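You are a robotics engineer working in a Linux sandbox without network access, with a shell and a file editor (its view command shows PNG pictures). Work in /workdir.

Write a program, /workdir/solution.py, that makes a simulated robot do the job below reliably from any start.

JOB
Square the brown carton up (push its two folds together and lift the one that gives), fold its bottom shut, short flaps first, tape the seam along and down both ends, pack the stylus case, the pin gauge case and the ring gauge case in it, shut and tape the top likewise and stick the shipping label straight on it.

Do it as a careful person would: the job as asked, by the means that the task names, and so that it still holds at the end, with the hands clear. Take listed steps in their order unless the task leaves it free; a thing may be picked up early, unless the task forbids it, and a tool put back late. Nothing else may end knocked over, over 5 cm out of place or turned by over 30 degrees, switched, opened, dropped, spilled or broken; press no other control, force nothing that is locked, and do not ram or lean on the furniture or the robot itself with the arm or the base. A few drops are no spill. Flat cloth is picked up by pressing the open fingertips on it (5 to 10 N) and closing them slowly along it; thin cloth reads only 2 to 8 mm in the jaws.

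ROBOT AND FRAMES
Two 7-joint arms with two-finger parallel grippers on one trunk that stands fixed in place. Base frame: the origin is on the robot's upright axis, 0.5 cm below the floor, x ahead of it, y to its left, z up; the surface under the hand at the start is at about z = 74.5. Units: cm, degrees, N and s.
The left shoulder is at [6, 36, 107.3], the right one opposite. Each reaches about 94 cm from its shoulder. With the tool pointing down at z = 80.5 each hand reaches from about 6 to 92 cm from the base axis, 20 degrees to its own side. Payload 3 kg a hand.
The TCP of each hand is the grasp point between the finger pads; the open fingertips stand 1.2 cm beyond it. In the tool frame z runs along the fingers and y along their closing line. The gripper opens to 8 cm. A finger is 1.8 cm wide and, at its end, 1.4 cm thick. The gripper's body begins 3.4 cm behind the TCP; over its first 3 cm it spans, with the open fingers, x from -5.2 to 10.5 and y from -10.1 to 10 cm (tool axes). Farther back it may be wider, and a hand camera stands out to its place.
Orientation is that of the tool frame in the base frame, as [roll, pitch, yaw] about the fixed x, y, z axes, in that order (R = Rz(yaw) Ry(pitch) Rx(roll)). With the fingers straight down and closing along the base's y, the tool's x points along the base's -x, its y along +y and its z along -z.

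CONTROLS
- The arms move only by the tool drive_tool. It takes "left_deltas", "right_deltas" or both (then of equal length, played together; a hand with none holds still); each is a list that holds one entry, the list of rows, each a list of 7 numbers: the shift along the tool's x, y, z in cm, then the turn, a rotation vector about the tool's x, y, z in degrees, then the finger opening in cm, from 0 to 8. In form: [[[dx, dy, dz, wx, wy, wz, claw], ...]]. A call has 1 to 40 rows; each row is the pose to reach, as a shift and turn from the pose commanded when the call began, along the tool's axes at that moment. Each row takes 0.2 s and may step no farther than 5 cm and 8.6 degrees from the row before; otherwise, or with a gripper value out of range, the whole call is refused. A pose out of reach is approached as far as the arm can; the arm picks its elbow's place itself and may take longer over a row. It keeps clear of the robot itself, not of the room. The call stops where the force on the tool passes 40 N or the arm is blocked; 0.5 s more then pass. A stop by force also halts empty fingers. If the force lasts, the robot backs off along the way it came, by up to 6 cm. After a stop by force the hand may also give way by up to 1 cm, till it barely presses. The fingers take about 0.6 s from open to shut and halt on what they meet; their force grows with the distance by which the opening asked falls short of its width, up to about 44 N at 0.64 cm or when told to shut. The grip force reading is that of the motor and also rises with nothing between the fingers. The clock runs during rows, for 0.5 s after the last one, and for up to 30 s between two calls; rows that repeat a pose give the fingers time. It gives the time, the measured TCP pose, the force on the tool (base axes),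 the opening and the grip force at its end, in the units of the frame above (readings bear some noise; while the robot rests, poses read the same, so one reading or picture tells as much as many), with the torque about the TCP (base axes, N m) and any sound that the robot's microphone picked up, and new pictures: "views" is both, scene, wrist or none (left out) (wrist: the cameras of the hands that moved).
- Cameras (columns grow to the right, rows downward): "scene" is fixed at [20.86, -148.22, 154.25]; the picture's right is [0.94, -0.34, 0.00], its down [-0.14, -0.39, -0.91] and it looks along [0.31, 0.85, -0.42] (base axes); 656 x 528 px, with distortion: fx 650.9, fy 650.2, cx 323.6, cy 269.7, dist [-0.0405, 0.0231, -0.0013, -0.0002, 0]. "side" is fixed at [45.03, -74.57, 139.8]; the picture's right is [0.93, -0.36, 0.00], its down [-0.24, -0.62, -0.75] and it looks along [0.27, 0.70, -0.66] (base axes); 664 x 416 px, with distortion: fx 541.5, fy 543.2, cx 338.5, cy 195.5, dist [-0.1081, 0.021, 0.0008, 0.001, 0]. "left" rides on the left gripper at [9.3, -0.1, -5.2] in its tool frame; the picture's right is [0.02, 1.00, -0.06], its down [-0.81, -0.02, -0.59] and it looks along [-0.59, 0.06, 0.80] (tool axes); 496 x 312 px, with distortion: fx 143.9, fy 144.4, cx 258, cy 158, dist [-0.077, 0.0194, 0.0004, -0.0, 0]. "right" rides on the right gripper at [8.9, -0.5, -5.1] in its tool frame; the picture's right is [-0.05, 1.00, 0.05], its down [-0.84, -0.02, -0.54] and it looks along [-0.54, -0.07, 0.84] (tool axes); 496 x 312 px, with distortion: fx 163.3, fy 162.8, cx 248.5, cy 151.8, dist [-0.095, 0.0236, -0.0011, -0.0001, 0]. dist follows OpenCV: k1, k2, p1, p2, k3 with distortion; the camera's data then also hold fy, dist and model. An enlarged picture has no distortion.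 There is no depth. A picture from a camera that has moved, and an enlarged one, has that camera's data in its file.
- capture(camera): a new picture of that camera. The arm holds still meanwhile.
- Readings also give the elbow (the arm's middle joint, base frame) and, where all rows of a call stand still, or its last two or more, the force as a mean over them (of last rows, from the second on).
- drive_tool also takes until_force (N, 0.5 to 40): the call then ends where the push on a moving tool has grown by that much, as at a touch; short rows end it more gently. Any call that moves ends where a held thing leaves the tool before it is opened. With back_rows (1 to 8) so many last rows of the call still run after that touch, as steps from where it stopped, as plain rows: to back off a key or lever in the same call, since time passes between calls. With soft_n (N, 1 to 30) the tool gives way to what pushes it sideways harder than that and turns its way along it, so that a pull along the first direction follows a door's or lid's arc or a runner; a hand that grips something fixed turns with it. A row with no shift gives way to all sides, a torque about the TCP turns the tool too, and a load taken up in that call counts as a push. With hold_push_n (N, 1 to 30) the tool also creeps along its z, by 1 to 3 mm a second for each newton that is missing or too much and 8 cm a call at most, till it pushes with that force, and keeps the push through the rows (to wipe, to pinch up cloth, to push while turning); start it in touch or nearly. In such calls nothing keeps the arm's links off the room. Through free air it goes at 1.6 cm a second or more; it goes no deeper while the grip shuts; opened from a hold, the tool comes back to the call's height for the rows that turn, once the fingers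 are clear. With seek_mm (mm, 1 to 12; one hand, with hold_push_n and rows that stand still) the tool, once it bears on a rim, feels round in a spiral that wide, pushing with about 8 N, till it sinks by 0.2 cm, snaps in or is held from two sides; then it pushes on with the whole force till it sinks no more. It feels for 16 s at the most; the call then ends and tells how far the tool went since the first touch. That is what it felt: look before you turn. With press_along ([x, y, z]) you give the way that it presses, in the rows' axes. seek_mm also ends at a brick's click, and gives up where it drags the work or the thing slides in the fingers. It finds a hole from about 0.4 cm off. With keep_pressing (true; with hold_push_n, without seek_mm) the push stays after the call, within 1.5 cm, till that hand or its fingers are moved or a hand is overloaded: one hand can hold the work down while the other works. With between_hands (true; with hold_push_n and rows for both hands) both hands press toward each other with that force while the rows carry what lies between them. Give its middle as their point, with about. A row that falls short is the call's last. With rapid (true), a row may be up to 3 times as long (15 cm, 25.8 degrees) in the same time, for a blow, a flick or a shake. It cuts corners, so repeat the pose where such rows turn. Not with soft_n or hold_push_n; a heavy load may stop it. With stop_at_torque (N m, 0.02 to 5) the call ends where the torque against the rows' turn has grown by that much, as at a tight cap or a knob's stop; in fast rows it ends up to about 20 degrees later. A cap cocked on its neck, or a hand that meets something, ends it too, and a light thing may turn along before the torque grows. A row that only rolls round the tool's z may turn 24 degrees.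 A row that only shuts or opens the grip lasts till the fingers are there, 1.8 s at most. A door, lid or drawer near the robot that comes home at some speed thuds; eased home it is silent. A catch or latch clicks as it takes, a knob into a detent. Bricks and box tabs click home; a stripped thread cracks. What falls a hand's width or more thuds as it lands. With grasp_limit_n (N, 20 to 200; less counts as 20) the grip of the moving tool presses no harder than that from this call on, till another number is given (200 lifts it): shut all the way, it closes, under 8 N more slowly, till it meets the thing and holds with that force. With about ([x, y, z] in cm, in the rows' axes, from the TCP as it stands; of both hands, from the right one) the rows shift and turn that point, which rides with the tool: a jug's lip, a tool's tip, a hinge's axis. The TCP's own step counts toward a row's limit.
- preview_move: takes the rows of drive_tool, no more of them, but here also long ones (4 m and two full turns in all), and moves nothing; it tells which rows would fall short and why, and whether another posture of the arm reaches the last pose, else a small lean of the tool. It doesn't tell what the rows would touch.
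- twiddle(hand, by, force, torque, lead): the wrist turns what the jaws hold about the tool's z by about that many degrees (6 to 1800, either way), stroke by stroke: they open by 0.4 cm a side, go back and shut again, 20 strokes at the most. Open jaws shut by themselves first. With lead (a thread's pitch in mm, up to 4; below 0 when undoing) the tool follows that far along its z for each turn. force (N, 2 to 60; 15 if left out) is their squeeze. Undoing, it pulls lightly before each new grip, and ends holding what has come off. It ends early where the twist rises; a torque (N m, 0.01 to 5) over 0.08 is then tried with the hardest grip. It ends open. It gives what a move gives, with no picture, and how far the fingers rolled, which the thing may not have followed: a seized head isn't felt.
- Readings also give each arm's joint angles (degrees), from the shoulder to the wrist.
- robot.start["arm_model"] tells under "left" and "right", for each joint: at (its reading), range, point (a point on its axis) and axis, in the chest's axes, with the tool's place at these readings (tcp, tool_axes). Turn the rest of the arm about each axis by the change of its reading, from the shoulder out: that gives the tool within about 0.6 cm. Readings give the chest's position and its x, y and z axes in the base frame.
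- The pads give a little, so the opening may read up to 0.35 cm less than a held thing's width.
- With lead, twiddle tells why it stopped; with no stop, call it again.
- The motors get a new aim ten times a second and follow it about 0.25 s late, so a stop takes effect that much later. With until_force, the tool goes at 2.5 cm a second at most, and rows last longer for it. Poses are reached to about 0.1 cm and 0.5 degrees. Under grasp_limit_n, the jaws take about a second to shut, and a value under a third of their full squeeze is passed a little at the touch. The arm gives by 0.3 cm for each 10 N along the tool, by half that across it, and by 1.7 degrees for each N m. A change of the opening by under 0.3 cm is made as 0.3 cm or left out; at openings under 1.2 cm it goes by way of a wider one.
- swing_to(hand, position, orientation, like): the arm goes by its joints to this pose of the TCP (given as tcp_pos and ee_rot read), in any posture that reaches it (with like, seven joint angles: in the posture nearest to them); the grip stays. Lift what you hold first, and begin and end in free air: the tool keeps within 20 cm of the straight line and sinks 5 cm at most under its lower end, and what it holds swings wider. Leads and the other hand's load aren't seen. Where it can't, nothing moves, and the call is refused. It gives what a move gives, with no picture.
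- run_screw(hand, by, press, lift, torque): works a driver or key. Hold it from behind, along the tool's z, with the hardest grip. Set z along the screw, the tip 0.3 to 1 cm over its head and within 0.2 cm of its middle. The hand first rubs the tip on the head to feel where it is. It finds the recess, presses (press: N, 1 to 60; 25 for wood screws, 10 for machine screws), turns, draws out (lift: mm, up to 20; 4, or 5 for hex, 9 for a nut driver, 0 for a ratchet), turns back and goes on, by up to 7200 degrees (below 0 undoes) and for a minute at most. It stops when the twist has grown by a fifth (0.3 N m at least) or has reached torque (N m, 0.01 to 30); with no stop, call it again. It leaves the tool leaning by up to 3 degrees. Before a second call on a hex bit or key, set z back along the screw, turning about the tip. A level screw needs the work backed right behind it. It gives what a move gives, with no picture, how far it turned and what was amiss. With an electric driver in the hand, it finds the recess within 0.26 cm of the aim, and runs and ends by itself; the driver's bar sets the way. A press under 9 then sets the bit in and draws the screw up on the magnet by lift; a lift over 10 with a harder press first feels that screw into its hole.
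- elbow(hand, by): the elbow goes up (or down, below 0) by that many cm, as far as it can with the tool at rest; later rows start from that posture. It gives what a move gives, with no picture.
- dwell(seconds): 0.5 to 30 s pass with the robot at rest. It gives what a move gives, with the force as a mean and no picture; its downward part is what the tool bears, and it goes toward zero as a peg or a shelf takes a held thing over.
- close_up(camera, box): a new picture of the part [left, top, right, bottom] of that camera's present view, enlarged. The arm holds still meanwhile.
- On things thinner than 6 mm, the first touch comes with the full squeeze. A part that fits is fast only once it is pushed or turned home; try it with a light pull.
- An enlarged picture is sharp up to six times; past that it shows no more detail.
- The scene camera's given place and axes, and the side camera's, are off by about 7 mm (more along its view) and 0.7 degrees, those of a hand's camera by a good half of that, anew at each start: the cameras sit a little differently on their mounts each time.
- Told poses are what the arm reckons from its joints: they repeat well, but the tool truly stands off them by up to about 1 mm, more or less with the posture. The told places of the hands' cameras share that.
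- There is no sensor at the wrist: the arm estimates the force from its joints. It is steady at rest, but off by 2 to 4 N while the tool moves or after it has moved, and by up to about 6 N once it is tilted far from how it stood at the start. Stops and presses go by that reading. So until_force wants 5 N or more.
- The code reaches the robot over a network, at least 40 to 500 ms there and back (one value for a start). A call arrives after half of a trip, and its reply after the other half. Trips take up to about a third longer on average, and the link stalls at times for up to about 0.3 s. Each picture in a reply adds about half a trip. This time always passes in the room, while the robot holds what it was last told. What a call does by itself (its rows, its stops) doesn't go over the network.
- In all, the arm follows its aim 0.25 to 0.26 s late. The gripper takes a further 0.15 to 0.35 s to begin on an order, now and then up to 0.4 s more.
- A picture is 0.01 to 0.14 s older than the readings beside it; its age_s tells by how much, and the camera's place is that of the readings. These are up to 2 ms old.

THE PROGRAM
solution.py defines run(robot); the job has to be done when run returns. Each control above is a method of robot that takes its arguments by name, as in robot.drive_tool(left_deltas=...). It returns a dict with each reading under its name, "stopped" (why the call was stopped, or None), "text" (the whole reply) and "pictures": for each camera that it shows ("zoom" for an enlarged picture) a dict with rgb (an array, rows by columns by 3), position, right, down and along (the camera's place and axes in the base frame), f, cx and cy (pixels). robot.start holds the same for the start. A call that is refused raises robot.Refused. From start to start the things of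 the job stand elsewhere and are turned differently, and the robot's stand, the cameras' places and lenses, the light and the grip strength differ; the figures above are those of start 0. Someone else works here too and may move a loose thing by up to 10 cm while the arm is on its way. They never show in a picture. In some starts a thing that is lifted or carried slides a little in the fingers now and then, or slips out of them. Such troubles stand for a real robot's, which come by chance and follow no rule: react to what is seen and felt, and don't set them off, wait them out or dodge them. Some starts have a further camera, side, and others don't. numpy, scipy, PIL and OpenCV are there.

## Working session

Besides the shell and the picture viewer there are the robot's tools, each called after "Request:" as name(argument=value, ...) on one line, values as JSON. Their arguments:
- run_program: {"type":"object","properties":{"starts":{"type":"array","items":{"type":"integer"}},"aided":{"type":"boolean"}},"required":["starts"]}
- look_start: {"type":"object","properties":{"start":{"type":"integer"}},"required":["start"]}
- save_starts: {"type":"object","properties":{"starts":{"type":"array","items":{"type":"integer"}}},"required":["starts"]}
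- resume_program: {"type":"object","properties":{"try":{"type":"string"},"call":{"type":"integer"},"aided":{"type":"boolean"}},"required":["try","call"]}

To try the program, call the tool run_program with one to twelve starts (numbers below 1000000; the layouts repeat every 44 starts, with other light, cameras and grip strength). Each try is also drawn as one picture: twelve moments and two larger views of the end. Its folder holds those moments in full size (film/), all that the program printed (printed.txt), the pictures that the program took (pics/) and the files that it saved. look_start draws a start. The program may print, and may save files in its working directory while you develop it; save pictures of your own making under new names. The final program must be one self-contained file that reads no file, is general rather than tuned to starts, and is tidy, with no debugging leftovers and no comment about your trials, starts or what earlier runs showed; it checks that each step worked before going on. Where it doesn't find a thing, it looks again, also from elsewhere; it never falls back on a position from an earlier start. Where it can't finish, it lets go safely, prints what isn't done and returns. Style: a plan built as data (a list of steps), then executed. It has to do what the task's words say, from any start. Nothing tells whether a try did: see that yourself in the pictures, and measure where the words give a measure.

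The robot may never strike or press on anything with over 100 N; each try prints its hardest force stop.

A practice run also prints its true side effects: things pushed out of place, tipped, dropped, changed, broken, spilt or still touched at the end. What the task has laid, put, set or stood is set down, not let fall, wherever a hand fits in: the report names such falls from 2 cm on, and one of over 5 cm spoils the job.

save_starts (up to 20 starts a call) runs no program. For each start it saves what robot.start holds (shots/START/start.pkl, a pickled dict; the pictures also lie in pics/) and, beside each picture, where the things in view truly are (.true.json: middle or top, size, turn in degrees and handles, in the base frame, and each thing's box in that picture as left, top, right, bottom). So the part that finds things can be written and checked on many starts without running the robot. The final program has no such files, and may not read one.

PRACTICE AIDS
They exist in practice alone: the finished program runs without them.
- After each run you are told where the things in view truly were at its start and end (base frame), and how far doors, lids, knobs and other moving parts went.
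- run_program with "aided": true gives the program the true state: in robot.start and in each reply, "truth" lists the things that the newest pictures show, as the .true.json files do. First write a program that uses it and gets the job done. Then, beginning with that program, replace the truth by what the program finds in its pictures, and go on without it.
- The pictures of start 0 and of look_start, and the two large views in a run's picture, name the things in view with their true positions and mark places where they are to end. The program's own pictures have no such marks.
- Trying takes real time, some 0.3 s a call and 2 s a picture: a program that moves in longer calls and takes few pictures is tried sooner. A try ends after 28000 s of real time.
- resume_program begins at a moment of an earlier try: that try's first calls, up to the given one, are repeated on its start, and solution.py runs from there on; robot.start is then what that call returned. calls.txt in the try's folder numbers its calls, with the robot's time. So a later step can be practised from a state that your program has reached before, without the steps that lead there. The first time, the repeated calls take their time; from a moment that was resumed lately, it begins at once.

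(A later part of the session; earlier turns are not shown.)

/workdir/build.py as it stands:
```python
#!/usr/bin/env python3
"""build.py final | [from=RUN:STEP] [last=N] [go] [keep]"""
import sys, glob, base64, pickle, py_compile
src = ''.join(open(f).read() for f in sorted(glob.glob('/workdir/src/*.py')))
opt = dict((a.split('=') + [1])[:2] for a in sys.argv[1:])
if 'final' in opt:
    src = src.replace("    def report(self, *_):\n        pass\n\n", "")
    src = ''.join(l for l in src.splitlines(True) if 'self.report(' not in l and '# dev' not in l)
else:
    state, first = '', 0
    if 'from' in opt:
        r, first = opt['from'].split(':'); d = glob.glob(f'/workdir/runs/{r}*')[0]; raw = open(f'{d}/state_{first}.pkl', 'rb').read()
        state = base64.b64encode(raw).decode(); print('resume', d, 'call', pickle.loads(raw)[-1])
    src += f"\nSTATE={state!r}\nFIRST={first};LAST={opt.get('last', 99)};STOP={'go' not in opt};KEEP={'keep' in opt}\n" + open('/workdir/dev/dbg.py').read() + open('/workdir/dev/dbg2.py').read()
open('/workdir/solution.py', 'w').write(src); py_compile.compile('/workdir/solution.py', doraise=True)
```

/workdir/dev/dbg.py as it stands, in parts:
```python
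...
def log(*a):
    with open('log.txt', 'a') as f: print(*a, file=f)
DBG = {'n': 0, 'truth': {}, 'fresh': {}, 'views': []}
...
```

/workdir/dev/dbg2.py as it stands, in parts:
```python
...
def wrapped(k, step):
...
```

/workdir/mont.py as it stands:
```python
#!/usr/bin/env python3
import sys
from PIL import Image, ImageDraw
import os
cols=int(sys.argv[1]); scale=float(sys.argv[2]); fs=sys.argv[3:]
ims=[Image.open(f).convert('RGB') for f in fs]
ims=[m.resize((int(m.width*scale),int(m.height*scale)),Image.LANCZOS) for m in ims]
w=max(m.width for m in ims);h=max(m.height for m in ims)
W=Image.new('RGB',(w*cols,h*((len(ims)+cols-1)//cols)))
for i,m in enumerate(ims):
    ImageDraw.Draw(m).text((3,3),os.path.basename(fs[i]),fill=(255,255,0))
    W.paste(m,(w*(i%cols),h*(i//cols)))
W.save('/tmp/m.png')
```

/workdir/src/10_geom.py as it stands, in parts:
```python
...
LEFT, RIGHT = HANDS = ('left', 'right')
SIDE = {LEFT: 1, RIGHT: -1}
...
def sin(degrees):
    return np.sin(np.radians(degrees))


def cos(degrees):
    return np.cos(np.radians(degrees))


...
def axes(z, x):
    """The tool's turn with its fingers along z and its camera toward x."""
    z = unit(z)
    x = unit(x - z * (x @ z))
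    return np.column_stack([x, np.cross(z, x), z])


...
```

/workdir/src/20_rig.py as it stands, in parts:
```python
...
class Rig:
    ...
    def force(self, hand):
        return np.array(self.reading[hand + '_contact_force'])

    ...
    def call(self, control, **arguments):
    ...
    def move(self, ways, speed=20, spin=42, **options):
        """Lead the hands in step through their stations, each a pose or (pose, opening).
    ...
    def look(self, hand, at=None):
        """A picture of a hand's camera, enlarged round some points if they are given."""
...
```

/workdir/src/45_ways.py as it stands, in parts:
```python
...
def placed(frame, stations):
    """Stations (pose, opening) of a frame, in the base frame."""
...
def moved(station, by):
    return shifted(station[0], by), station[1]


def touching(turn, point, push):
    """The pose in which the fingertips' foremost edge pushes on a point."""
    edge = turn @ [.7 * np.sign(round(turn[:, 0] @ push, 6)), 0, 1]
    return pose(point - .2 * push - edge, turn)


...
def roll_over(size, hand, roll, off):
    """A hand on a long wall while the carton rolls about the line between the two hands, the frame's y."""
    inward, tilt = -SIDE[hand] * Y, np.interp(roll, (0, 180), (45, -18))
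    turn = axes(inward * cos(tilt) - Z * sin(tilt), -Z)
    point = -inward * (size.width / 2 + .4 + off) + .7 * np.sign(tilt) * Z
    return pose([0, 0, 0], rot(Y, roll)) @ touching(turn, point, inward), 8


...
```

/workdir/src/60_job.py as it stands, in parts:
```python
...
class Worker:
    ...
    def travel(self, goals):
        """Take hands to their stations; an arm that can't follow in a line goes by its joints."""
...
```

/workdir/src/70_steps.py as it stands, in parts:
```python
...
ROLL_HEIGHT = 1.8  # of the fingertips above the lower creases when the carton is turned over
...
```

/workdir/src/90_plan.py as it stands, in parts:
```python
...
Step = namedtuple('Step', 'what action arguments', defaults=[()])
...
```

```bash
cd /workdir && cat src/30_vision.py src/40_find.py; cat dev/dbg.py dev/dbg2.py; cat xp.sh lg.sh; ls runs/071*/ runs/071*/pics runs/071*/film
```

```text
# ---------------------------------------------------------------- vision

# For each colour: how much a pixel has it, and what grows toward it at an edge (warmth, green, light).
COLOURS = {
    'card': (lambda warm, green, light: ramp(warm, .3, .5) * ramp(green, -.25, -.15), (1, 0, 0)),
    'brown': (lambda warm, green, light: ramp(warm - 2 * green, .25, .5) * ramp(green, -.3, -.2), (1, -2.5, -.8)),
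    'red': (lambda warm, green, light: ramp(green, -.1, -.22), (0, -2.5, 0)),
    'blue': (lambda warm, green, light: ramp(warm, -.2, -.4) * ramp(green, .25, .15), (-1.2, 0, -.6)),
    'black': (lambda warm, green, light: ramp(light, -.8, -1.2) * ramp(abs(warm + .1), .6, .4), (0, 0, -.8)),
    'white': (lambda warm, green, light: ramp(light, -.9, -.5), (0, 0, .8)),
    'bench': (lambda warm, green, light: ramp(abs(warm + .05), .25, .17) * ramp(abs(green), .1, .05)
              * ramp(light, -1.3, -1), None),
}
GAMMA = 2.2  # edges are blurred evenly only in linear light


def sample(image, pixels, outside=0.):
    flat = pixels.reshape(-1, 2).T
    values = ndimage.map_coordinates(image, flat[::-1], order=1, cval=outside)
    return values.reshape(pixels.shape[:-1])


class View:
    """A picture of a hand's camera. The eye holds that camera's colour cast and the error of its mount."""

    def __init__(self, picture, tool, opening, eye):
        self.picture, self.tool, self.eye = picture, tool, eye
        self.mount(eye['mount'])
        logs = np.log(cv2.GaussianBlur(np.float32(picture['rgb']), (0, 0), .8) + 6)
        red, green, blue = np.moveaxis(logs, 2, 0)
        self.warm, self.green, self.light = red - blue, green - (red + blue) / 2, logs.mean(2)
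        self.planes = np.moveaxis(np.float32(picture['rgb']), 2, 0) ** GAMMA
        self.clear = np.ones_like(red)
        self.clear = self.without(apply(tool, part) for part in hand_parts(opening)).clear

    def mount(self, error):
        turn = self.tool[:3, :3]
        told = np.column_stack([self.picture[k] for k in ('right', 'down', 'along')])
        self.place = self.picture['position'] + turn @ error[:3]
        self.axes = cv2.Rodrigues(turn @ np.radians(error[3:]))[0] @ told

    def without(self, bodies):
        """This view with what some convex bodies cover left out."""
        view = copy(self)
        for body in bodies:
            view.clear = view.clear * (1 - self.cover(body))
        return view

    def cover(self, body):
        """The pixels that a convex body covers."""
        corners = np.float32(np.clip(self.flat(body), -20, 20))
        hull = cv2.convexHull(corners)[:, 0]
        rim = np.concatenate(np.linspace(hull, np.roll(hull, -1, 0), 12, axis=1))
        return cv2.fillPoly(np.zeros_like(self.clear), [np.int32(self.pixels(rim).round())], 1)

    def flat(self, points):
        seen = (points - self.place) @ self.axes
        return seen[..., :2] / np.maximum(seen[..., 2:], .3)

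    def pixels(self, flat):
        p = self.picture
        if p.get('dist') is not None:
            k1, k2, p1, p2 = p['dist'][:4]
            near = np.clip(flat, -3, 3)
            r2 = np.minimum((near ** 2).sum(-1, keepdims=True), 6)
            flat = flat * (1 + r2 * (k1 + r2 * k2) + 2 * (near @ [p2, p1])[..., None]) + r2 * [p2, p1]
        return flat * [p['f'], p.get('fy', p['f'])] + [p['cx'], p['cy']]

    def read(self, image, points):
        return sample(image, self.pixels(self.flat(points)))

    def tint(self, name):
        """How much each pixel has a colour, from 0 to 1."""
        warm, green = self.eye['cast']
        bright = np.percentile(self.light[::4, ::4], 97)
        return COLOURS[name][0](self.warm - warm, self.green - green, self.light - bright)

    def contrast(self, name):
        return np.dstack([self.warm, self.green, self.light]) @ np.float32(COLOURS[name][1])

    def balance(self, points):
        """Take the commonest pale colour at these points of the bench for grey."""
        seen = points[self.read(self.clear, points) > .9]
        hues = np.column_stack([self.read(self.warm, seen), self.read(self.green, seen)])
        cast = np.median(hues[(abs(hues) < [.55, .2]).all(1)], 0)
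        for _ in range(4):
            cast = np.median(hues[(abs(hues - cast) < [.18, .07]).all(1)], 0)
        self.eye['cast'] = cast


def slope(image):
    return np.dstack([ndimage.gaussian_filter(image, .8, order=order) for order in ((0, 1), (1, 0))])


def search(shape, start, colour, views, radius, yaws, cell=.5):
    """Slide and turn a shape (x, y, yaw, ...) to where it covers its colour best. Gives (score, values)."""
    points = np.concatenate(shape(start))
    middle = np.array([start[0], start[1], points[:, 2].mean()])
    turned = [np.r_[start[:2], start[2] + yaw, start[3:]] for yaw in yaws]
    steps, scores = int(radius / cell), 0
    for view in views:
        def shadow(body):
            rays = body - view.place
            far = (middle[2] - view.place[2]) / np.minimum(rays[:, 2:], -4)
            return (view.place + rays * far - middle)[:, 1::-1] / cell
        shadows = [[shadow(body) for body in shape(values)] for values in turned]
        half = int(min(max(abs(s).max() for bodies in shadows for s in bodies), 50 / cell)) + 6
        span = np.arange(-half - steps, half + steps + 1) * cell
        ground = middle + span[:, None, None] * X + span[:, None] * Y
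        pixels = view.pixels(view.flat(ground))
        edges = slope(sample(view.contrast(colour), pixels))
        edges /= np.hypot(np.linalg.norm(edges, axis=2, keepdims=True), .07)
        seen = np.dstack([sample(view.tint(colour), pixels) - .5, edges])
        seen = np.float32(seen * ndimage.minimum_filter(sample(view.clear, pixels), 7)[..., None])
        maps = []
        for bodies in shadows:
            inside = np.zeros((2 * half + 1,) * 2, np.float32)
            for body in bodies:
                cv2.fillConvexPoly(inside, cv2.convexHull(np.int32((body + half) * 16)), 1, shift=4)
            around = cv2.dilate(inside, np.ones((7, 7))) - inside
            rim = slope(inside)
            pattern = np.dstack([inside / inside.sum() - around / around.sum(), rim / np.linalg.norm(rim, axis=2).sum()])
            maps.append(cv2.matchTemplate(seen, pattern, cv2.TM_CCORR) / 2)
        scores = scores + np.array(maps) / len(views)
    best, i, j = np.unravel_index(scores.argmax(), scores.shape)
    turned[best][:2] += (i - steps) * cell, (j - steps) * cell
    return scores.max(), turned[best]


def outline(bodies, view):
    """Points of the bodies' outline in a view, as (corner, next corner, share), and their outward normals."""
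    corners = np.concatenate(bodies)
    flat = view.flat(corners)
    first = np.cumsum([0] + [len(body) for body in bodies])
    hulls, marks = [], []
    for k, (low, high) in enumerate(zip(first, first[1:])):
        a = low + cv2.convexHull(np.float32(flat[low:high]), returnPoints=False).ravel()
        b = np.roll(a, -1)
        along = flat[b] - flat[a]
        length = np.linalg.norm(along, axis=1) + 1e-9
        hulls.append((a, b, length, along[:, ::-1] * [1, -1] / length[:, None]))
    pitch = min(np.ptp(flat, axis=0).max(), 2) / 40
    for k, (a, b, length, normal) in enumerate(hulls):
        ends = np.cumsum(length)
        at = np.arange(pitch / 2, ends[-1], pitch)
        edge = np.searchsorted(ends, at)
        marks.append((np.full(len(at), k), a[edge], b[edge], 1 - (ends[edge] - at) / length[edge], normal[edge]))
    owner, a, b, share, normal = map(np.concatenate, zip(*marks))
    share = share[:, None]
    beside = view.flat(corners[a] + share * (corners[b] - corners[a])) + normal * pitch * .7
    keep = np.ones(len(a), bool)
    for k, (starts, _, _, normals) in enumerate(hulls):
        for probe in (beside, beside - normal * pitch * .65):
            keep &= (owner == k) | ((probe @ normals.T) > (flat[starts] * normals).sum(1)).any(1)
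    return a[keep], b[keep], share[keep], normal[keep]


def trace(bodies, view, contrast, span):
    """Look for edges within span of the bodies' outline.

    Gives a function that tells how far other corners leave the outline off those edges, and the number of
    points that were in sight."""
    a, b, share, normal = outline(bodies, view)
    corners = np.concatenate(bodies)
    points = corners[a] + share * (corners[b] - corners[a])
    depth = np.maximum((points - view.place) @ view.axes[:, 2], 1)
    step = np.maximum(span / 10 / depth, .4 / view.picture['f'])[:, None]
    start = view.flat(points)
    pixels = view.pixels(start[:, None] + (step * np.arange(-15, 16))[..., None] * normal[:, None])
    drop = ndimage.gaussian_filter1d(-sample(contrast, pixels), 1.8, order=1)[:, 4:-4] * 4.5
    crest = (drop[:, 1:-1] >= drop[:, :-2]) & (drop[:, 1:-1] > drop[:, 2:])
    worth = crest * np.tanh(drop[:, 1:-1] / .4) * (1 - .4 * np.linspace(-1, 1, 21) ** 2)
    best = 1 + worth.argmax(1)
    change = sum(ndimage.gaussian_filter1d(sample(plane, pixels), 1.5, order=1) ** 2 for plane in view.planes)
    offset, reach = best - 11., np.maximum(1.5 / view.picture['f'] / step, 2)
    for _ in range(4):
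        weight = change * np.exp(-((np.arange(-15, 16) - offset[:, None]) / reach) ** 2 / 2) + 1e-9
        offset = weight @ np.arange(-15, 16) / weight.sum(1)
    sighted = sample(view.clear, pixels).min(1) > .9
    ok = sighted & (worth.max(1) > .25)
    edge = start + normal * step * offset[:, None]
    a, b, share, normal, depth, edge = (v[ok] for v in (a, b, share, normal, depth, edge))

    def misses(moved):
        return ((view.flat(moved[a] + share * (moved[b] - moved[a])) - edge) * normal).sum(1) * depth
    return misses, sighted.sum()


def fit(shape, start, slack, colour, views, spans=(1.6, 1, .6, .4)):
    """Fit a shape's outline to its colour's edges. Slack tells how far each value may be off.

    Gives (the share of the outline that meets an edge, values)."""
    start, slack = np.array(start, float), np.array(slack, float)
    values, free = start.copy(), np.flatnonzero(slack)
    contrasts = [view.contrast(colour) for view in views]
    for span in spans:
        bodies = shape(values)
        traces = [trace(bodies, view, contrast, span) for view, contrast in zip(views, contrasts)]

        def misses(at):
            corners = np.concatenate(shape(at))
            return np.concatenate([miss(corners) for miss, _ in traces])
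        miss = misses(values)
        slopes = np.column_stack([(misses(values + .01 * np.eye(len(values))[k]) - miss) / .01 for k in free])
        change = np.zeros(len(free))
        for scale in (span, span / 2, span / 4, span / 4):
            weight = 6 / (1 + ((miss + slopes @ change) / scale) ** 2) ** 2
            change = -np.linalg.solve(slopes.T * weight @ slopes + np.diag(slack[free] ** -2),
                                      slopes.T @ (weight * miss) + (values - start)[free] / slack[free] ** 2)
        values[free] += change
    return (abs(misses(values)) < .3).sum() / max(sum(count for _, count in traces), 40), values


# ---------------------------------------------------------------- finding things

AREA = np.stack(np.meshgrid(np.arange(10., 115), np.arange(-100., 80), [0.], indexing='ij'), -1)[:, :, 0]


def overhead(views, colour, z):
    """How much each cm of the area has a colour at a height, in the views that show it."""
    weights = [view.read(view.clear, AREA + z * Z) for view in views]
    tints = [view.read(view.tint(colour), AREA + z * Z) for view in views]
    return np.min([np.where(w > .5, t, 1) for t, w in zip(tints, weights)], 0) * (np.max(weights, 0) > .5)


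def find_flat_carton(views, known=None):
    """The values of the flat carton, with its sizes unless they are known."""
    values = np.array([0, 0, 0, 74.5, 33.5, 24.5, 14.3]) if known is None else known.copy()
    card = ndimage.uniform_filter(overhead(views, 'card', values[3]), 17)
    values[:2] = AREA[np.unravel_index(card.argmax(), card.shape)][:2]
    _, values = search(flat_carton, values, 'card', views, 9, range(-90, 90, 6), cell=1)
    slack = [3, 3, 10] + ([1.5, 3, 3, 0] if known is None else [0] * 4)
    support, values = fit(flat_carton, values, slack, 'card', views, (3.5, 2.5, 1.6, 1, .6))
    if card.max() < .7 or support < .2:
        raise Failed('the flat carton is not to be seen')
    return values


def read_slots(views, values):
    """The dark slots between the flaps tell the carton's width, and which fold is which."""
    x, y, yaw, z, length, breadth, _ = values
    along = np.arange(-6, 6, .05)
    across = np.r_[np.linspace(1, 5.5, 20) - breadth / 2, breadth / 2 - np.linspace(1, 5.5, 20)]
    points = apply(level(x, y, z + 1, yaw), block(along, across, (0,))).reshape(len(along), -1, 3)
    light = sum(view.read(view.light, points).mean(1) for view in views)
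    dip = ndimage.gaussian_filter1d(light, 4) - ndimage.gaussian_filter1d(light, 20)
    slot = along[np.where(abs(abs(along) - 2.7) < 2, dip, 0).argmin()]
    return np.array([x, y, wrap(yaw + 180 * (slot > 0)), z, length, breadth, length / 2 - abs(slot)])


def calibrate(views, values):
    """Fit the flat carton and the mounts of both cameras to the same pictures."""
    eyes = list({id(view.eye): view.eye for view in views}.values())

    def shape(all_values):
        for eye, error in zip(eyes, all_values[7:].reshape(-1, 6)):
            eye['mount'] = error.copy()
        for view in views:
            view.mount(view.eye['mount'])
        return flat_carton(all_values[:7])
    start = np.r_[values, np.zeros(6 * len(eyes))]
    slack = [9, 9, 20, 0, 9, 9, 0] + [.8] * 6 * len(eyes)
    support, fitted = fit(shape, start, slack, 'card', views, (2, 1.4, 1, .6, .5, .4))
    shape(fitted)
    return support, fitted[:7]


def clearest(views, place):
    """Of each camera's views the one that shows most of a place's surroundings."""
    around = place + block(range(-8, 9, 2), range(-8, 9, 2), (0, 4))
    ranked = sorted(views, key=lambda view: view.read(view.clear, around).sum())
    return list({id(view.eye): view for view in ranked}.values())


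def find_near(kind, values, views, radius):
    """The best match of a thing round a place, as (score, values)."""
    views = clearest(views, values[[0, 1, 3]])
    score, values = search(kind.shape, values, kind.colour, views, radius, range(0, kind.symmetry, 9))
    support, values = fit(kind.shape, values, [2, 2, 15, 0, .05], kind.colour, views, (1.2, .7, .5))
    return (score + support) / 2, values


def find_anywhere(kind, views, z):
    """The matches of a thing on the bare bench as (score, values), the best first."""
    seen = np.max([view.read(view.clear, AREA + z * Z) for view in views], 0)
    bare = ndimage.gaussian_filter(overhead(views, 'bench', z), 8) / (ndimage.gaussian_filter(seen, 8) + .05)
    blobs = sum(ndimage.gaussian_filter(overhead([view], kind.colour, z + 2), 2) for view in views) * ramp(bare, 0, .4)
    peaks = blobs * (blobs == ndimage.maximum_filter(blobs, 9))
    size = np.abs(np.concatenate(kind.shape(np.array([0, 0, 0, 0, 1.])))).max()
    matches = []
    for k in np.argsort(-peaks, None)[:6]:
        score, values = find_near(kind, np.r_[AREA.reshape(-1, 3)[k], z, 1], views, max(size, 4))
        matches.append((score * ramp(bare.flat[k], -.1, .45), values))
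    return sorted(matches, key=lambda match: -match[0])


def find_edge(views, carton):
    """The bench's front edge, or else the near limit of the views, as (normal toward the bench, offset)."""
    ground = AREA + carton[3] * Z
    seen = [ndimage.minimum_filter(view.read(view.clear, ground), 7) > .9 for view in views]
    slopes = [slope(view.read(image, ground)) * sighted[..., None]
              for view, sighted in zip(views, seen) for image in (view.light, view.warm, view.green)]
    best = 70, X, np.median(AREA[np.any(seen, 0).argmax(0), 0, 0])
    for yaw in np.arange(-30, 30.1, .5):
        normal = heading(yaw)
        lines = np.int32(np.maximum(ground @ normal, 0) + .5).ravel()
        votes = sum(abs(np.bincount(lines, np.tanh(s @ normal[:2] / .08).ravel())) for s in slopes)
        votes = (votes - ndimage.median_filter(votes, 15))[12:max(int(carton[:2] @ normal[:2]) - 6, 13)]
        if votes.max() > best[0]:
            best = votes.max(), normal, 12 + votes.argmax()
    return best[1:]


def find_leaflet(views, z):
    """The leaflet stands where its brown drawings agree in two views. Gives its frame and half its width."""
    sheet = block((0,), np.arange(-75, 50, .5), np.arange(1, 25, .5)).reshape(250, 48, 3)
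    drawings = []
    for view in views:
        image = cv2.GaussianBlur(view.warm - view.light / 2, (0, 0), 1.2)
        image = image - cv2.morphologyEx(image, cv2.MORPH_OPEN, np.ones((35, 35)))
        drawings.append(ramp(image, .15, .5) * ramp(view.warm - view.eye['cast'][0], .15, .3))

    def stand(yaw, distance):
        return pose(distance * heading(yaw) + z * Z, rot(Z, yaw) @ rot(Y, 22))

    def seen(plane, points):
        pixels = [view.pixels(view.flat(apply(stand(*plane), points))) for view in views]
        return [(sample(image, at), sample(view.clear, at)) for view, image, at in zip(views, drawings, pixels)]

    def agreement(plane):
        (left, left_clear), (right, right_clear) = seen(plane, sheet[::2, ::2])
        both = left_clear * right_clear
        return (2 * both * left * right).sum() / ((both * (left ** 2 + right ** 2)).sum() + 60)
    plane = max(product(range(-30, 31, 2), range(62, 112)), key=agreement)
    inked = np.max([image * clear for image, clear in seen(plane, sheet)], 0)
    shared = np.min([image * clear for image, clear in seen(plane, sheet)], 0).sum(1)
    runs, count = ndimage.label(ndimage.binary_closing(inked.sum(1) > 2.5, np.ones(16)))
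    if not count or agreement(plane) < .25:
        raise Failed('the leaflet is not to be seen')
    sideways = sheet[runs == 1 + np.bincount(runs, shared)[1:].argmax(), 0, 1]
    return stand(*plane) @ pose(sideways.mean() * Y), 21.5 + abs(np.ptp(sideways) - 36) / 2


def find_clutter(views, z):
    """The cm of the area that show more than plain bench or mat in every view of them."""
    ground = AREA + z * Z
    plain = np.zeros(AREA.shape[:2], bool)
    for view in views:
        images = [view.read(image, ground) for image in (view.light, view.warm, 2 * view.green)]
        marks = sum(abs(image - ndimage.median_filter(image, 9)) for image in images)
        plain |= (marks < .3) & (view.read(view.clear, ground) > .5)
    return ndimage.binary_closing(~plain, np.ones((5, 5)))


# ================= development layer
import pickle, base64, traceback, time
np.set_printoptions(precision=2, suppress=True, linewidth=200)
def log(*a):
    with open('log.txt', 'a') as f: print(*a, file=f)
DBG = {'n': 0, 'truth': {}, 'fresh': {}, 'views': []}
_call, _drive, _look = Rig.call, Rig.drive, Rig.look
def call(self, control, **kw):
    DBG['n'] += 1
    r = _call(self, control, **kw)
    if r.get('truth'):
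        DBG['fresh'] = {t['name']: t for t in r['truth']}; DBG['truth'].update(DBG['fresh'])
    if control == 'swing_to': log(f"#{DBG['n']} t={r['t']} swing", kw['hand'], np.array(r[kw['hand'] + '_joint angles']).round())
    return r
def drive(self, paths, options):
    try: return _drive(self, paths, options)
    finally:
        r = self.reading; msg = f"#{DBG['n']} t={r['t']}"
        for h, p in paths.items():
            e = apart(p[-1][0], self.tool(h))
            msg += f" {h[0]}:{self.tool(h)[:3,3].round(1)} e={e[0]:.2f} F={self.force(h).round()} g={self.opening(h):.1f}"
            q = np.array(r[h + '_joint angles'])
            if min((q - [-166, -99, -166, 6, -165, -33, -209]).min(), ([166, 99, 166, 174, 165, 179, 119] - q).min()) < 6: msg += f" q={q.round()}"
        skip = ('stops so far', 't:', 'left_', 'right_', 'chest', 'truth')
        extra = ' | '.join(l for l in r['text'].split('\n') if l and not l.startswith(skip) and 'joints allow' not in l)
        log(' '.join(msg.replace('. ', ' ').replace('.]', ']').split()), angles(), 'TOUCH' if 'as was asked' in extra else extra[:220])
def angles():
    return ' '.join(f"{''.join(w[0] for w in n[13:].split()[:2])}={t['now']:.0f}" for n, t in sorted(DBG['fresh'].items()) if 'now' in t and n.startswith('brown') and abs(t['now']) > 1.6 and n[13:] not in ('back wall',))
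def look(self, hand, at=None):
    v = _look(self, hand, at); v.n = DBG['n']
    DBG['views'].append((DBG['n'], hand, v.picture, v.tool, self.opening(hand), dict(DBG['fresh'])))
    return v
Rig.call, Rig.drive, Rig.look = call, drive, look
from PIL import Image
def report(self, what, score, values, shape, views):
    t = DBG['fresh'].get(what) or DBG['fresh'].get('red ' + what) or (what == 'carton' and self.state == 'standing' and DBG['fresh'].get('brown carton inside'))
    log(f'   {what} {score:.2f}', ' '.join(f'{v:.2f}' for v in values), *(['| true', t.get('centre', t.get('top')), t['yaw']] if t else []), angles() if what == 'carton' else '')
    if views: pickle.dump((what, self.state, self.size and tuple(self.size), self.rim, self.carton, values, [(v.picture, v.tool, v.clear > .5, {k: x for k, x in v.eye.items() if k != 'last'}) for v in views], dict(DBG['truth'])), open(f'rep_{views[-1].n:03d}_{what.split()[0]}.pkl', 'wb'))
    for v in views:
        im = v.picture['rgb'].copy(); bodies = shape(values); c = np.concatenate(bodies)
        a, b, s, n = outline(bodies, v)
        for p in v.pixels(v.flat(c[a] + s * (c[b] - c[a]))):
            if abs(p).max() < 5000: cv2.circle(im, tuple(int(round(x)) for x in p), 1, (0, 255, 0), -1)
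        Image.fromarray(im).save(f"fit_{v.n:03d}_{what.split()[0]}.jpg")
Worker.report = report
def dump(packer, k):
    rig = packer.rig; state = dict(packer.__dict__); del state['rig']
    eyes = {h: {a: b for a, b in e.items() if a != 'last'} for h, e in rig.eyes.items()}
    if state['bench']: state['bench'] = state['bench'].__dict__
    state['held'] = {h: tuple(l) for h, l in state['held'].items()}
    if state['size']: state['size'] = tuple(state['size'])
    pickle.dump((state, rig.aim, rig.claw, eyes, DBG['n']), open(f'state_{k}.pkl', 'wb'))
_init = Packer.__init__
def init(self, robot):
    _init(self, robot)
    if STATE:
        state, self.rig.aim, self.rig.claw, self.rig.eyes, DBG['n'] = pickle.loads(base64.b64decode(STATE))
        self.__dict__.update(state)
        self.held = {h: Load(*l) for h, l in self.held.items()}
        if self.size: self.size = Size(*self.size)
        if self.bench: b = Bench.__new__(Bench); b.__dict__ = self.bench; self.bench = b
Packer.__init__ = init
def peek(rig, p, r, cam='scene'):
    pic = DBG.get(cam) or DBG.setdefault(cam, rig.call('capture', camera=cam)['pictures'][cam])
    d = np.asarray(p) - pic['position']; z = d @ pic['along']; c = np.array([d @ pic['right'], d @ pic['down']]) / z * pic['f'] + [pic['cx'], pic['cy']]
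    size = np.array(pic['rgb'].shape[1::-1]); half = size * min(pic['f'] * r / z / size[1], .5); c = np.clip(c, half, size - half)
    rig.call('close_up', camera=cam, box=[int(x) for x in np.r_[c - half, c + half]])
def wrapped(k, step):
    def action(packer, *a):
        if DBG.get('step') != k: dump(packer, k)
        DBG['step'] = k
        log(f"== {k} {step.what} (call {DBG['n']})")
        try: return step.action(packer, *a)
        except Exception as e:
            log('!!', repr(e)[:300] if isinstance(e, Failed) else traceback.format_exc()[-900:], [f'{f.name}:{f.lineno}' for f in traceback.extract_tb(e.__traceback__)][1:5])
            if packer.carton is not None: peek(packer.rig, packer.carton[[0, 1, 3]] + 10 * Z, 28)
            if STOP: raise KeyboardInterrupt
            raise
    return step._replace(action=action)
PLAN = [wrapped(k, s) for k, s in enumerate(PLAN)][FIRST:LAST]
_run = run
def run(robot):
    packers = []
    def keep(self, robot): init(self, robot); packers.append(self)
    Packer.__init__ = keep
    try:
        _run(robot); dump(packers[0], DBG.get('step', 98) + 1); log(f"== end (call {DBG['n']})")
    except KeyboardInterrupt: pass
    except Exception: log('!! crash', traceback.format_exc()[-600:])
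    if KEEP: pickle.dump(DBG, open('data.pkl', 'wb'))
#!/bin/bash
# xp.sh [build args] <<E : dev build with an appended experiment that may redefine run / PLAN
/workdir/build.py "$@"; cat >> /workdir/solution.py; python3 -m py_compile /workdir/solution.py
#!/bin/bash
# lg.sh [run-prefix] [tail n] : log of a run + montage of its last fits/peeks in /tmp/m.png
D=$(ls -d /workdir/runs/${1}* | sort -V | tail -1); echo $D; tail -${2:-200} $D/log.txt | cut -c1-260; cat $D/printed.txt
runs/071_start2/:
calls.txt
film
film.png
fit_152_carton.jpg
fit_153_carton.jpg
fit_155_carton.jpg
fit_156_carton.jpg
log.txt
pics
printed.txt
rep_153_carton.pkl
rep_156_carton.pkl
solution.py
state_8.pkl

runs/071_start2/film:
00_251s.png
01_266s.png
02_281s.png
03_281s.png
04_295s.png
05_312s.png
06_329s.png
07_349s.png
08_365s.png
09_365s.png
10_389s.png
11_392s.png

runs/071_start2/pics:
184_right.json
184_right.png
188_scene.json
188_scene.png
189_zoom.json
189_zoom.png
190_left.json
190_left.png
191_right.json
191_right.png
198_left.json
198_left.png
199_right.json
199_right.png
201_left.json
201_left.png
202_right.json
202_right.png
203_zoom.json
203_zoom.png
```

```bash
cd /workdir && ./lg.sh 071 30; cd runs/071_start2; /workdir/mont.py 2 1 pics/189_zoom.png pics/190_left.png pics/191_right.png film/02_281s.png film/04_295s.png film/05_312s.png
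```

```text
/workdir/runs/071_start2
== 8 turn the carton over (call 139)
#140 t=354.6 l:[ 50.8 -11.1 85 ] e=0.15 F=[-2 1 1] g=8.0 r:[ 60 -31.9 85 ] e=0.08 F=[0 2 0] g=8.0 bb=90 fb=90 lb=90 lw=89 rb=90 rw=89 
#141 t=356.9 l:[ 51.9 -13.2 84.9] e=0.45 F=[-7 14 1] g=8.0 r:[ 59 -29.9 85.1] e=0.64 F=[ 7 -10 1] g=8.0 bb=90 fb=90 lb=90 lw=89 rb=90 rw=89 
#142 t=364.3 l:[ 52.4 -13.2 91.1] e=0.52 F=[-6 12 8] g=7.9 r:[ 59.3 -29.6 91.1] e=0.63 F=[ 8 -6 9] g=7.9 bb=90 fb=90 lb=90 lw=89 rb=90 rw=89 
#147 t=372.1 l:[ 51.9 -13.3 91.2] e=0.36 F=[-7 12 -0] g=8.0 r:[ 59 -29.8 91.3] e=0.58 F=[ 6 -8 -0] g=8.0 bb=90 fb=90 lb=90 rb=90 rw=89 
#148 t=375.1 l:[ 51.8 -13.4 83.7] e=0.37 F=[-7 11 1] g=8.0 r:[ 58.9 -29.8 83.8] e=0.58 F=[ 6 -8 0] g=8.0 bb=90 fb=90 lb=90 rb=90 rw=89 
#149 t=377.0 l:[ 50.6 -10.6 84 ] e=0.16 F=[-2 2 -0] g=8.0 r:[ 60.2 -32.3 83.9] e=0.09 F=[ 2 2 -0] g=8.0 bb=90 fb=90 lb=90 rb=90 rw=89 
#150 t=383.5 l:[ 38 6.5 114.9] e=0.08 F=[-1 0 -0] g=0.0 r:[ 37.9 -49.4 114.9] e=0.10 F=[-1 2 -0] g=0.0 bb=90 fb=90 rb=90 rw=89 
#151 t=388.6 swing right [  6. -51. -28. 149. -10.  68. -47.]
   carton 0.33 49.90 -23.27 26.02 74.86 90.00 0.00 0.00 bb=90 fb=90 rb=90 rw=89
#154 t=390.9 l:[ 35 10.6 121.8] e=0.07 F=[-1 2 -1] g=0.0 r:[ 35 -53.5 121.8] e=0.04 F=[-0 2 -0] g=0.0 rw=89 
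   carton 0.34 49.76 -23.73 23.73 74.86 90.00 0.00 0.00 rw=89
!! Failed('the carton does not stand as it should') ['turn_over:1557', 'watch:1086']
```

View /tmp/m.png

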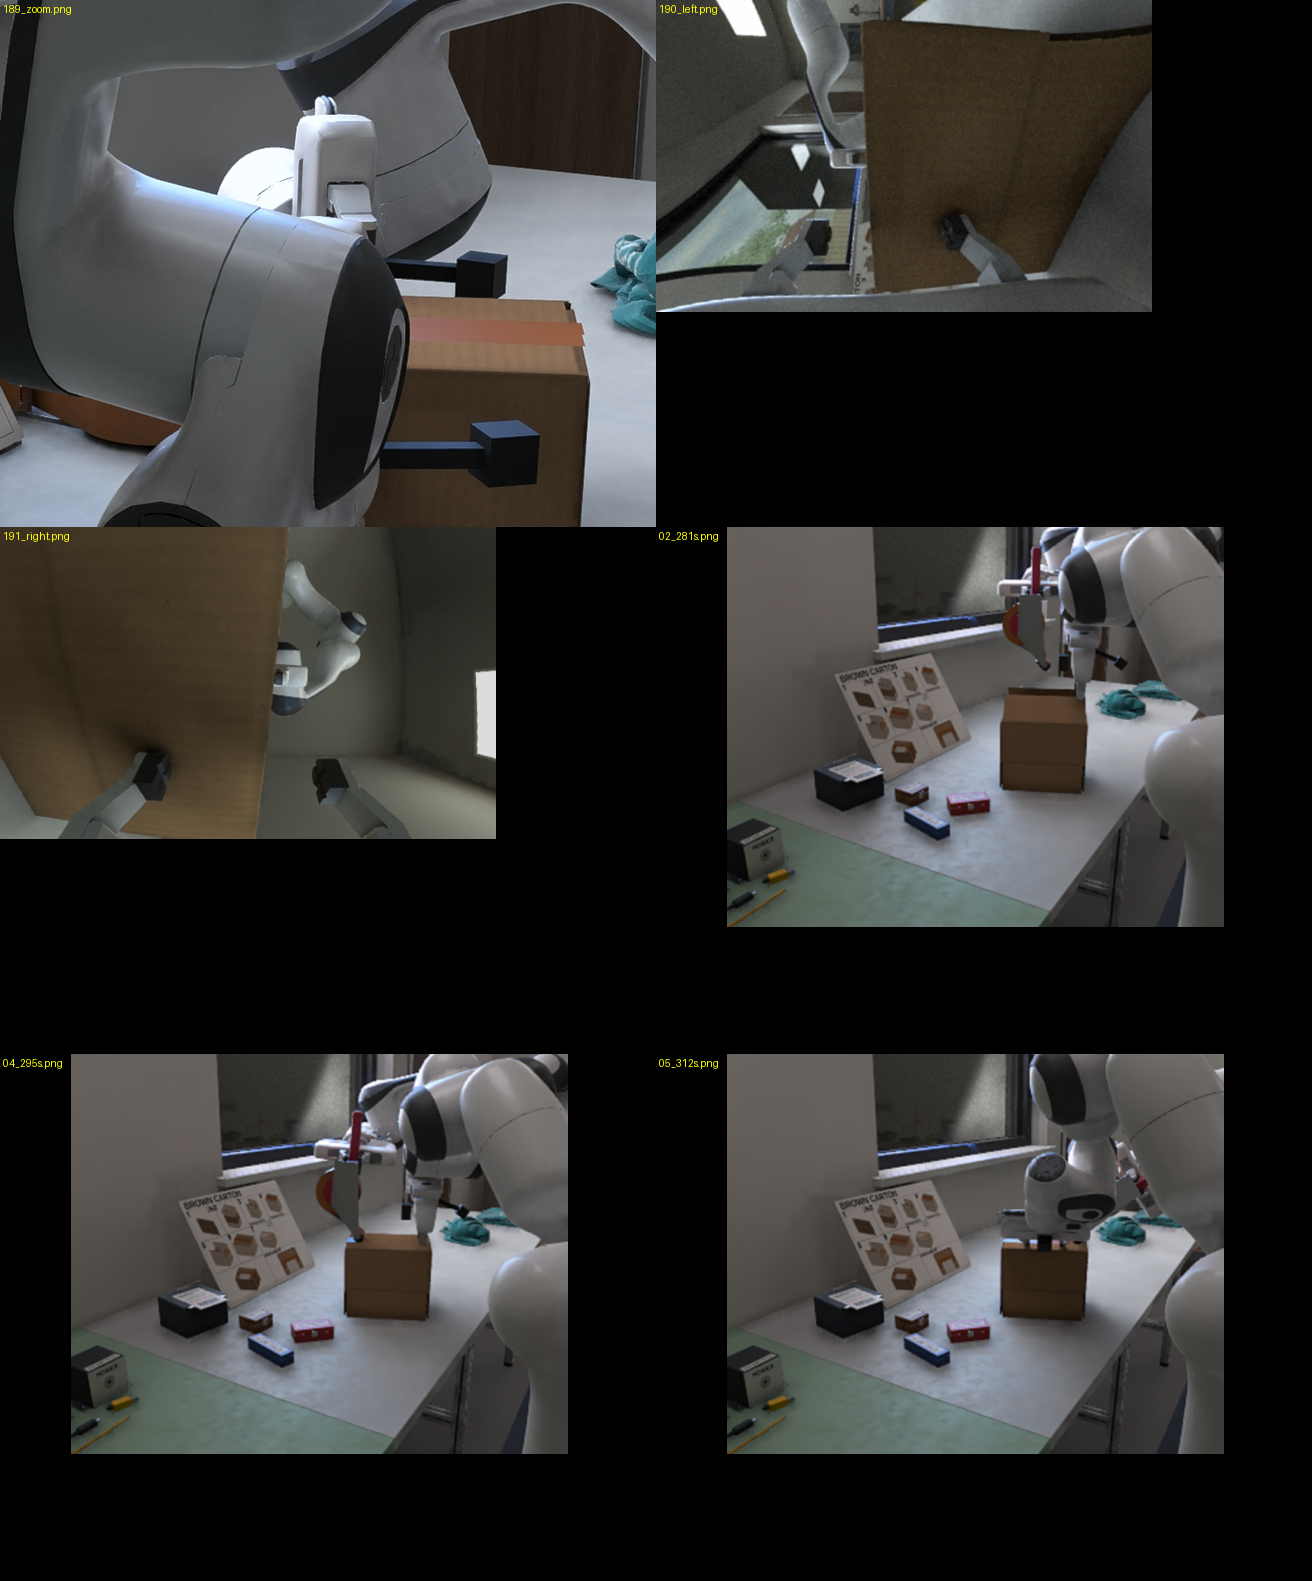

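```bash
cd /workdir && ./xp.sh from=070:8 <<'E'
def tr(rig):
    rig.call('capture', camera='scene')
    t = DBG['fresh'].get('brown carton inside') or {}
    log('    true', {k: t.get(k) for k in t if k in ('centre', 'top', 'yaw', 'tilt', 'size')}, rig.force(LEFT), rig.force(RIGHT), rig.reading['left_wrist_torque'], rig.reading['right_wrist_torque'])
def x(self):
    rig, size, frame = self.rig, self.size, self.frame(15)
    first, high, last = size.flap + ROLL_HEIGHT, 16, size.height + .4 - ROLL_HEIGHT
    log(size, self.carton)
    def both(*steps):
        return placed(frame, {hand: [moved(roll_over(size, hand, roll, off), z * Z) for roll, off, z in steps] for hand in HANDS})
    self.travel({hand: way[0] for hand, way in both((0, 2.5, first)).items()}); tr(rig)
    rig.move(both((0, -.45, first)), 2); tr(rig)
    rig.move(both((0, -.45, high)), 6); tr(rig); rig.look(LEFT)
    for roll in (15, 30, 60, 90):
        rig.move(both((roll - 15, -.45, high), (roll, -.45, high)), 6, 25); tr(rig); rig.look(LEFT)
PLAN=[wrapped(8, Step('x', x))]
E
```

```text
resume /workdir/runs/070_start2 call 139
```

Request:
resume_program(try="070_start2", call=139, aided=true)

```text
start 2: the program ran to its end; ended at 372 s after 19 calls; force stops 0; side effects: parcel is still touched; parcel back is still touched; picture: runs/072_start2/film.png
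truly, at the start (base frame, cm): brown carton middle [64.6, -13.0, 75.0], turned -87.0 degrees; stylus case middle [64.8, 15.0, 76.2], turned -15.0 degrees; brown carton inside top [60.2, -13.2, 82.4], turned -87.0 degrees; pin gauge case middle [62.2, 3.1, 76.4], turned -134.0 degrees; ring gauge case middle [76.2, 5.6, 76.5], turned -95.0 degrees; shipping label middle [86.7, 12.5, 82.4], turned -100.0 degrees; brown carton back bottom flap middle [56.6, -27.9, 75.9], turned to 0.0 degrees (shut 90.0, open 0.0); brown carton right bottom flap middle [57.2, -30.5, 75.3], turned to -0.0 degrees (shut 90.0, open 0.0); brown carton back wall middle [65.3, -27.4, 75.9], turned to 178.0 degrees (shut 90.0, open 0.0); brown carton right wall middle [65.5, -30.1, 75.3], turned to 2.0 degrees (shut 90.0, open 0.0); brown carton front bottom flap middle [55.9, -13.5, 75.0], turned to 0.0 degrees (shut 90.0, open 0.0); brown carton left bottom flap middle [56.1, -10.8, 75.7], turned to 0.0 degrees (shut 90.0, open 0.0); brown carton back top flap middle [74.0, -27.0, 75.9], turned to 0.0 degrees (shut 90.0, open 0.0); brown carton right top flap middle [73.8, -29.6, 75.3], turned to -0.0 degrees (shut 90.0, open 0.0); brown carton left wall middle [64.5, -10.4, 75.7], turned to 2.0 degrees (shut 90.0, open 0.0); brown carton front top flap middle [73.3, -12.6, 75.0], turned to 0.0 degrees (shut 90.0, open 0.0)
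truly, at the end (base frame, cm): brown carton middle [51.1, -15.4, 87.2], turned -157.0 degrees; stylus case middle [64.8, 15.0, 76.2], turned -15.0 degrees; brown carton inside top [54.0, -22.2, 91.6], turned -157.0 degrees; pin gauge case middle [62.2, 3.1, 76.4], turned -134.0 degrees; ring gauge case middle [76.2, 5.6, 76.5], turned -95.0 degrees; shipping label middle [86.7, 12.5, 82.4], turned -100.0 degrees; brown carton back wall middle [56.8, -29.0, 87.2], turned to 90.6 degrees (shut 90.0, open 0.0); brown carton front bottom flap middle [52.5, -18.7, 92.2], turned to 90.2 degrees (shut 90.0, open 0.0); brown carton back bottom flap middle [55.3, -25.7, 92.2], turned to 90.2 degrees (shut 90.0, open 0.0); brown carton left bottom flap middle [59.8, -19.7, 91.8], turned to 89.9 degrees (shut 90.0, open 0.0); brown carton right bottom flap middle [48.1, -24.7, 91.8], turned to 89.9 degrees (shut 90.0, open 0.0); brown carton left wall middle [63.2, -18.3, 87.2], turned to 89.4 degrees (shut 90.0, open 0.0); brown carton front top flap middle [51.1, -15.4, 78.5], turned to 0.0 degrees (shut 90.0, open 0.0); brown carton back top flap middle [56.7, -29.0, 78.5], turned to 0.6 degrees (shut 90.0, open 0.0); brown carton right wall middle [44.7, -26.1, 87.2], turned to 89.4 degrees (shut 90.0, open 0.0); brown carton right top flap middle [44.7, -26.1, 78.9], turned to -0.0 degrees (shut 90.0, open 0.0)
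truly, parts that move: brown carton back bottom flap turns from 90 (shut) to 0 (open) degrees: 0 at the start, 0 to 90.3 on the way, 90.2 at the end; brown carton right bottom flap turns from 90 (shut) to 0 (open) degrees: -0 at the start, -0 to 90 on the way, 89.9 at the end; brown carton back wall turns from 90 (shut) to 0 (open) degrees: 178 at the start, 90.6 to 178 on the way, 90.6 at the end; brown carton right wall turns from 90 (shut) to 0 (open) degrees: 2 at the start, 2 to 89.4 on the way, 89.4 at the end; brown carton front bottom flap turns from 90 (shut) to 0 (open) degrees: 0 at the start, 0 to 90.3 on the way, 90.2 at the end; brown carton left bottom flap turns from 90 (shut) to 0 (open) degrees: 0 at the start, 0 to 90 on the way, 89.9 at the end; brown carton back top flap turns from 90 (shut) to 0 (open) degrees: 0 at the start, 0 to 1.2 on the way, 0.6 at the end; brown carton right top flap turns from 90 (shut) to 0 (open) degrees: -0 at the start, -0 to -0 on the way, -0 at the end
```

```bash
cd /workdir && ./lg.sh 07 30; cd $(ls -d runs/* | sort -V | tail -1); /workdir/mont.py 3 .8 pics/*left.png
```

```text
/workdir/runs/072_start2
== 8 x (call 139)
Size(length=np.float64(19.55409974603776), width=np.float64(14.354099746037736), height=np.float64(9.88461279694488)) [ 55.38 -21.47  23.87  74.86  90.    90.    86.76]
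#140 t=354.6 l:[ 50.8 -11.1 85 ] e=0.17 F=[-2 1 1] g=8.0 r:[ 60 -31.9 85 ] e=0.06 F=[0 2 0] g=8.0 bb=90 fb=90 lb=90 lw=89 rb=90 rw=89 
    true {'top': [55.4, -21.2, 91.6], 'size': [18.5, 13.2], 'yaw': -156.0} [-2.   0.6  0.8] [0.2 1.6 0.4] [0.13, -0.12, 0.05] [-0.04, 0.22, 0.29]
#142 t=357.3 l:[ 51.9 -13.2 84.9] e=0.46 F=[-7 14 0] g=8.0 r:[ 59 -29.9 85.1] e=0.66 F=[ 6 -10 1] g=8.0 bb=90 fb=90 lb=90 lw=89 rb=90 rw=89 
    true {'top': [55.6, -21.5, 91.6], 'size': [18.5, 13.2], 'yaw': -156.0} [-6.8 13.6  0.4] [ 6.3 -9.6  1. ] [-0.01, -0.07, -0.19] [-0.11, 0.47, 0.37]
#144 t=359.7 l:[ 51.9 -13.2 91.8] e=0.45 F=[-7 14 1] g=8.0 r:[ 59 -29.8 91.8] e=0.61 F=[ 7 -12 -0] g=8.0 bb=90 fb=90 lb=90 lw=89 rb=90 rw=89 
    true {'top': [55.5, -21.5, 91.6], 'size': [18.5, 13.2], 'yaw': -156.0} [-7.1 14.4  0.7] [  7.1 -11.5  -0.2] [0.21, -0.09, -0.31] [-0.04, 0.42, 0.27]
#147 t=362.2 l:[ 52.2 -13.2 91.7] e=0.39 F=[-7 12 -0] g=8.0 r:[ 59.2 -29.7 91.7] e=0.53 F=[ 5 -9 1] g=8.0 bb=90 fb=90 lb=90 lw=89 rb=90 rw=89 
    true {'top': [55.6, -21.4, 91.6], 'size': [18.5, 13.2], 'yaw': -157.0} [-6.6 12.4 -0.2] [ 5.  -9.1  0.6] [0.18, -0.13, 0.52] [-0.24, 0.33, -0.17]
#150 t=364.8 l:[ 52.3 -13.1 91.4] e=0.40 F=[-7 11 1] g=8.0 r:[ 59.4 -29.6 91.5] e=0.55 F=[ 4 -8 0] g=8.0 bb=90 fb=90 lb=90 lw=89 rb=90 rw=89 
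    true {'top': [55.7, -21.4, 91.6], 'size': [18.5, 13.2], 'yaw': -157.0} [-6.8 11.   0.6] [ 4.1 -7.5  0.3] [0.42, -0.15, 0.42] [-0.27, 0.17, -0.08]
#153 t=368.1 l:[ 52.5 -13 91.4] e=0.62 F=[-5 14 8] g=7.9 r:[ 59.5 -29.5 91.4] e=0.66 F=[ 9 -9 8] g=7.9 bb=90 fb=90 lb=90 lw=89 rb=90 rw=89 
    true {'top': [55.5, -21.5, 91.6], 'size': [18.5, 13.2], 'yaw': -157.0} [-5.1 13.6  7.5] [ 8.8 -8.6  8.2] [0.57, -0.25, 0.31] [-0.14, 0.32, 0.13]
#156 t=371.3 l:[ 52.4 -13.2 91.1] e=0.55 F=[-3 12 8] g=7.9 r:[ 59.3 -29.6 91.1] e=0.63 F=[ 8 -6 6] g=7.9 bb=90 fb=90 lb=90 lw=89 rb=90 rw=89 
    true {'top': [54.0, -22.2, 91.6], 'size': [18.5, 13.2], 'yaw': -157.0} [-2.8 11.5  7.6] [ 7.6 -6.3  6.3] [0.75, -0.18, -0.05] [-0.01, 0.23, 0.38]
== end (call 158)
```

```bash
cd /workdir && ./xp.sh from=070:8 <<'E'
def tr(rig):
    rig.call('capture', camera='scene')
    t = DBG['fresh'].get('brown carton inside') or {}
    log('    true', {k: t.get(k) for k in t if k in ('centre', 'top', 'yaw', 'tilt')})
def x(self):
    rig, size, frame = self.rig, self.size, self.frame(15)
    first = size.flap + ROLL_HEIGHT
    def st(hand, tilt, off, z, g):
        inward = -SIDE[hand] * Y
        turn = axes(inward * cos(tilt) - Z * sin(tilt), -Z)
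        return frame @ touching(turn, -inward * (size.width / 2 + .4 + off) + z * Z, inward), g
    for tilt, g, z, opt in ((45, 8, 10, {}), (45, 8, 10, {}), (25, 8, 11, {}), (45, 0, 10, {})):
        log('tilt', tilt, g, opt)
        def both(off, dz): return {h: st(h, tilt, off, z + dz, g) for h in HANDS}
        self.travel(both(2.5, 0)) if DBG['n'] < 140 else rig.move({h: [s] * 4 for h, s in both(2.5, 0).items()}, 6)
        rig.move(both(-.45, 0), 2)
        rig.move(both(-.45, 2), 3, **opt); tr(rig)
        rig.move(both(-.45, 0), 3)
        rig.move(both(2.5, 0), 3)
PLAN=[wrapped(8, Step('x', x))]
E
```

```text
resume /workdir/runs/070_start2 call 139
```

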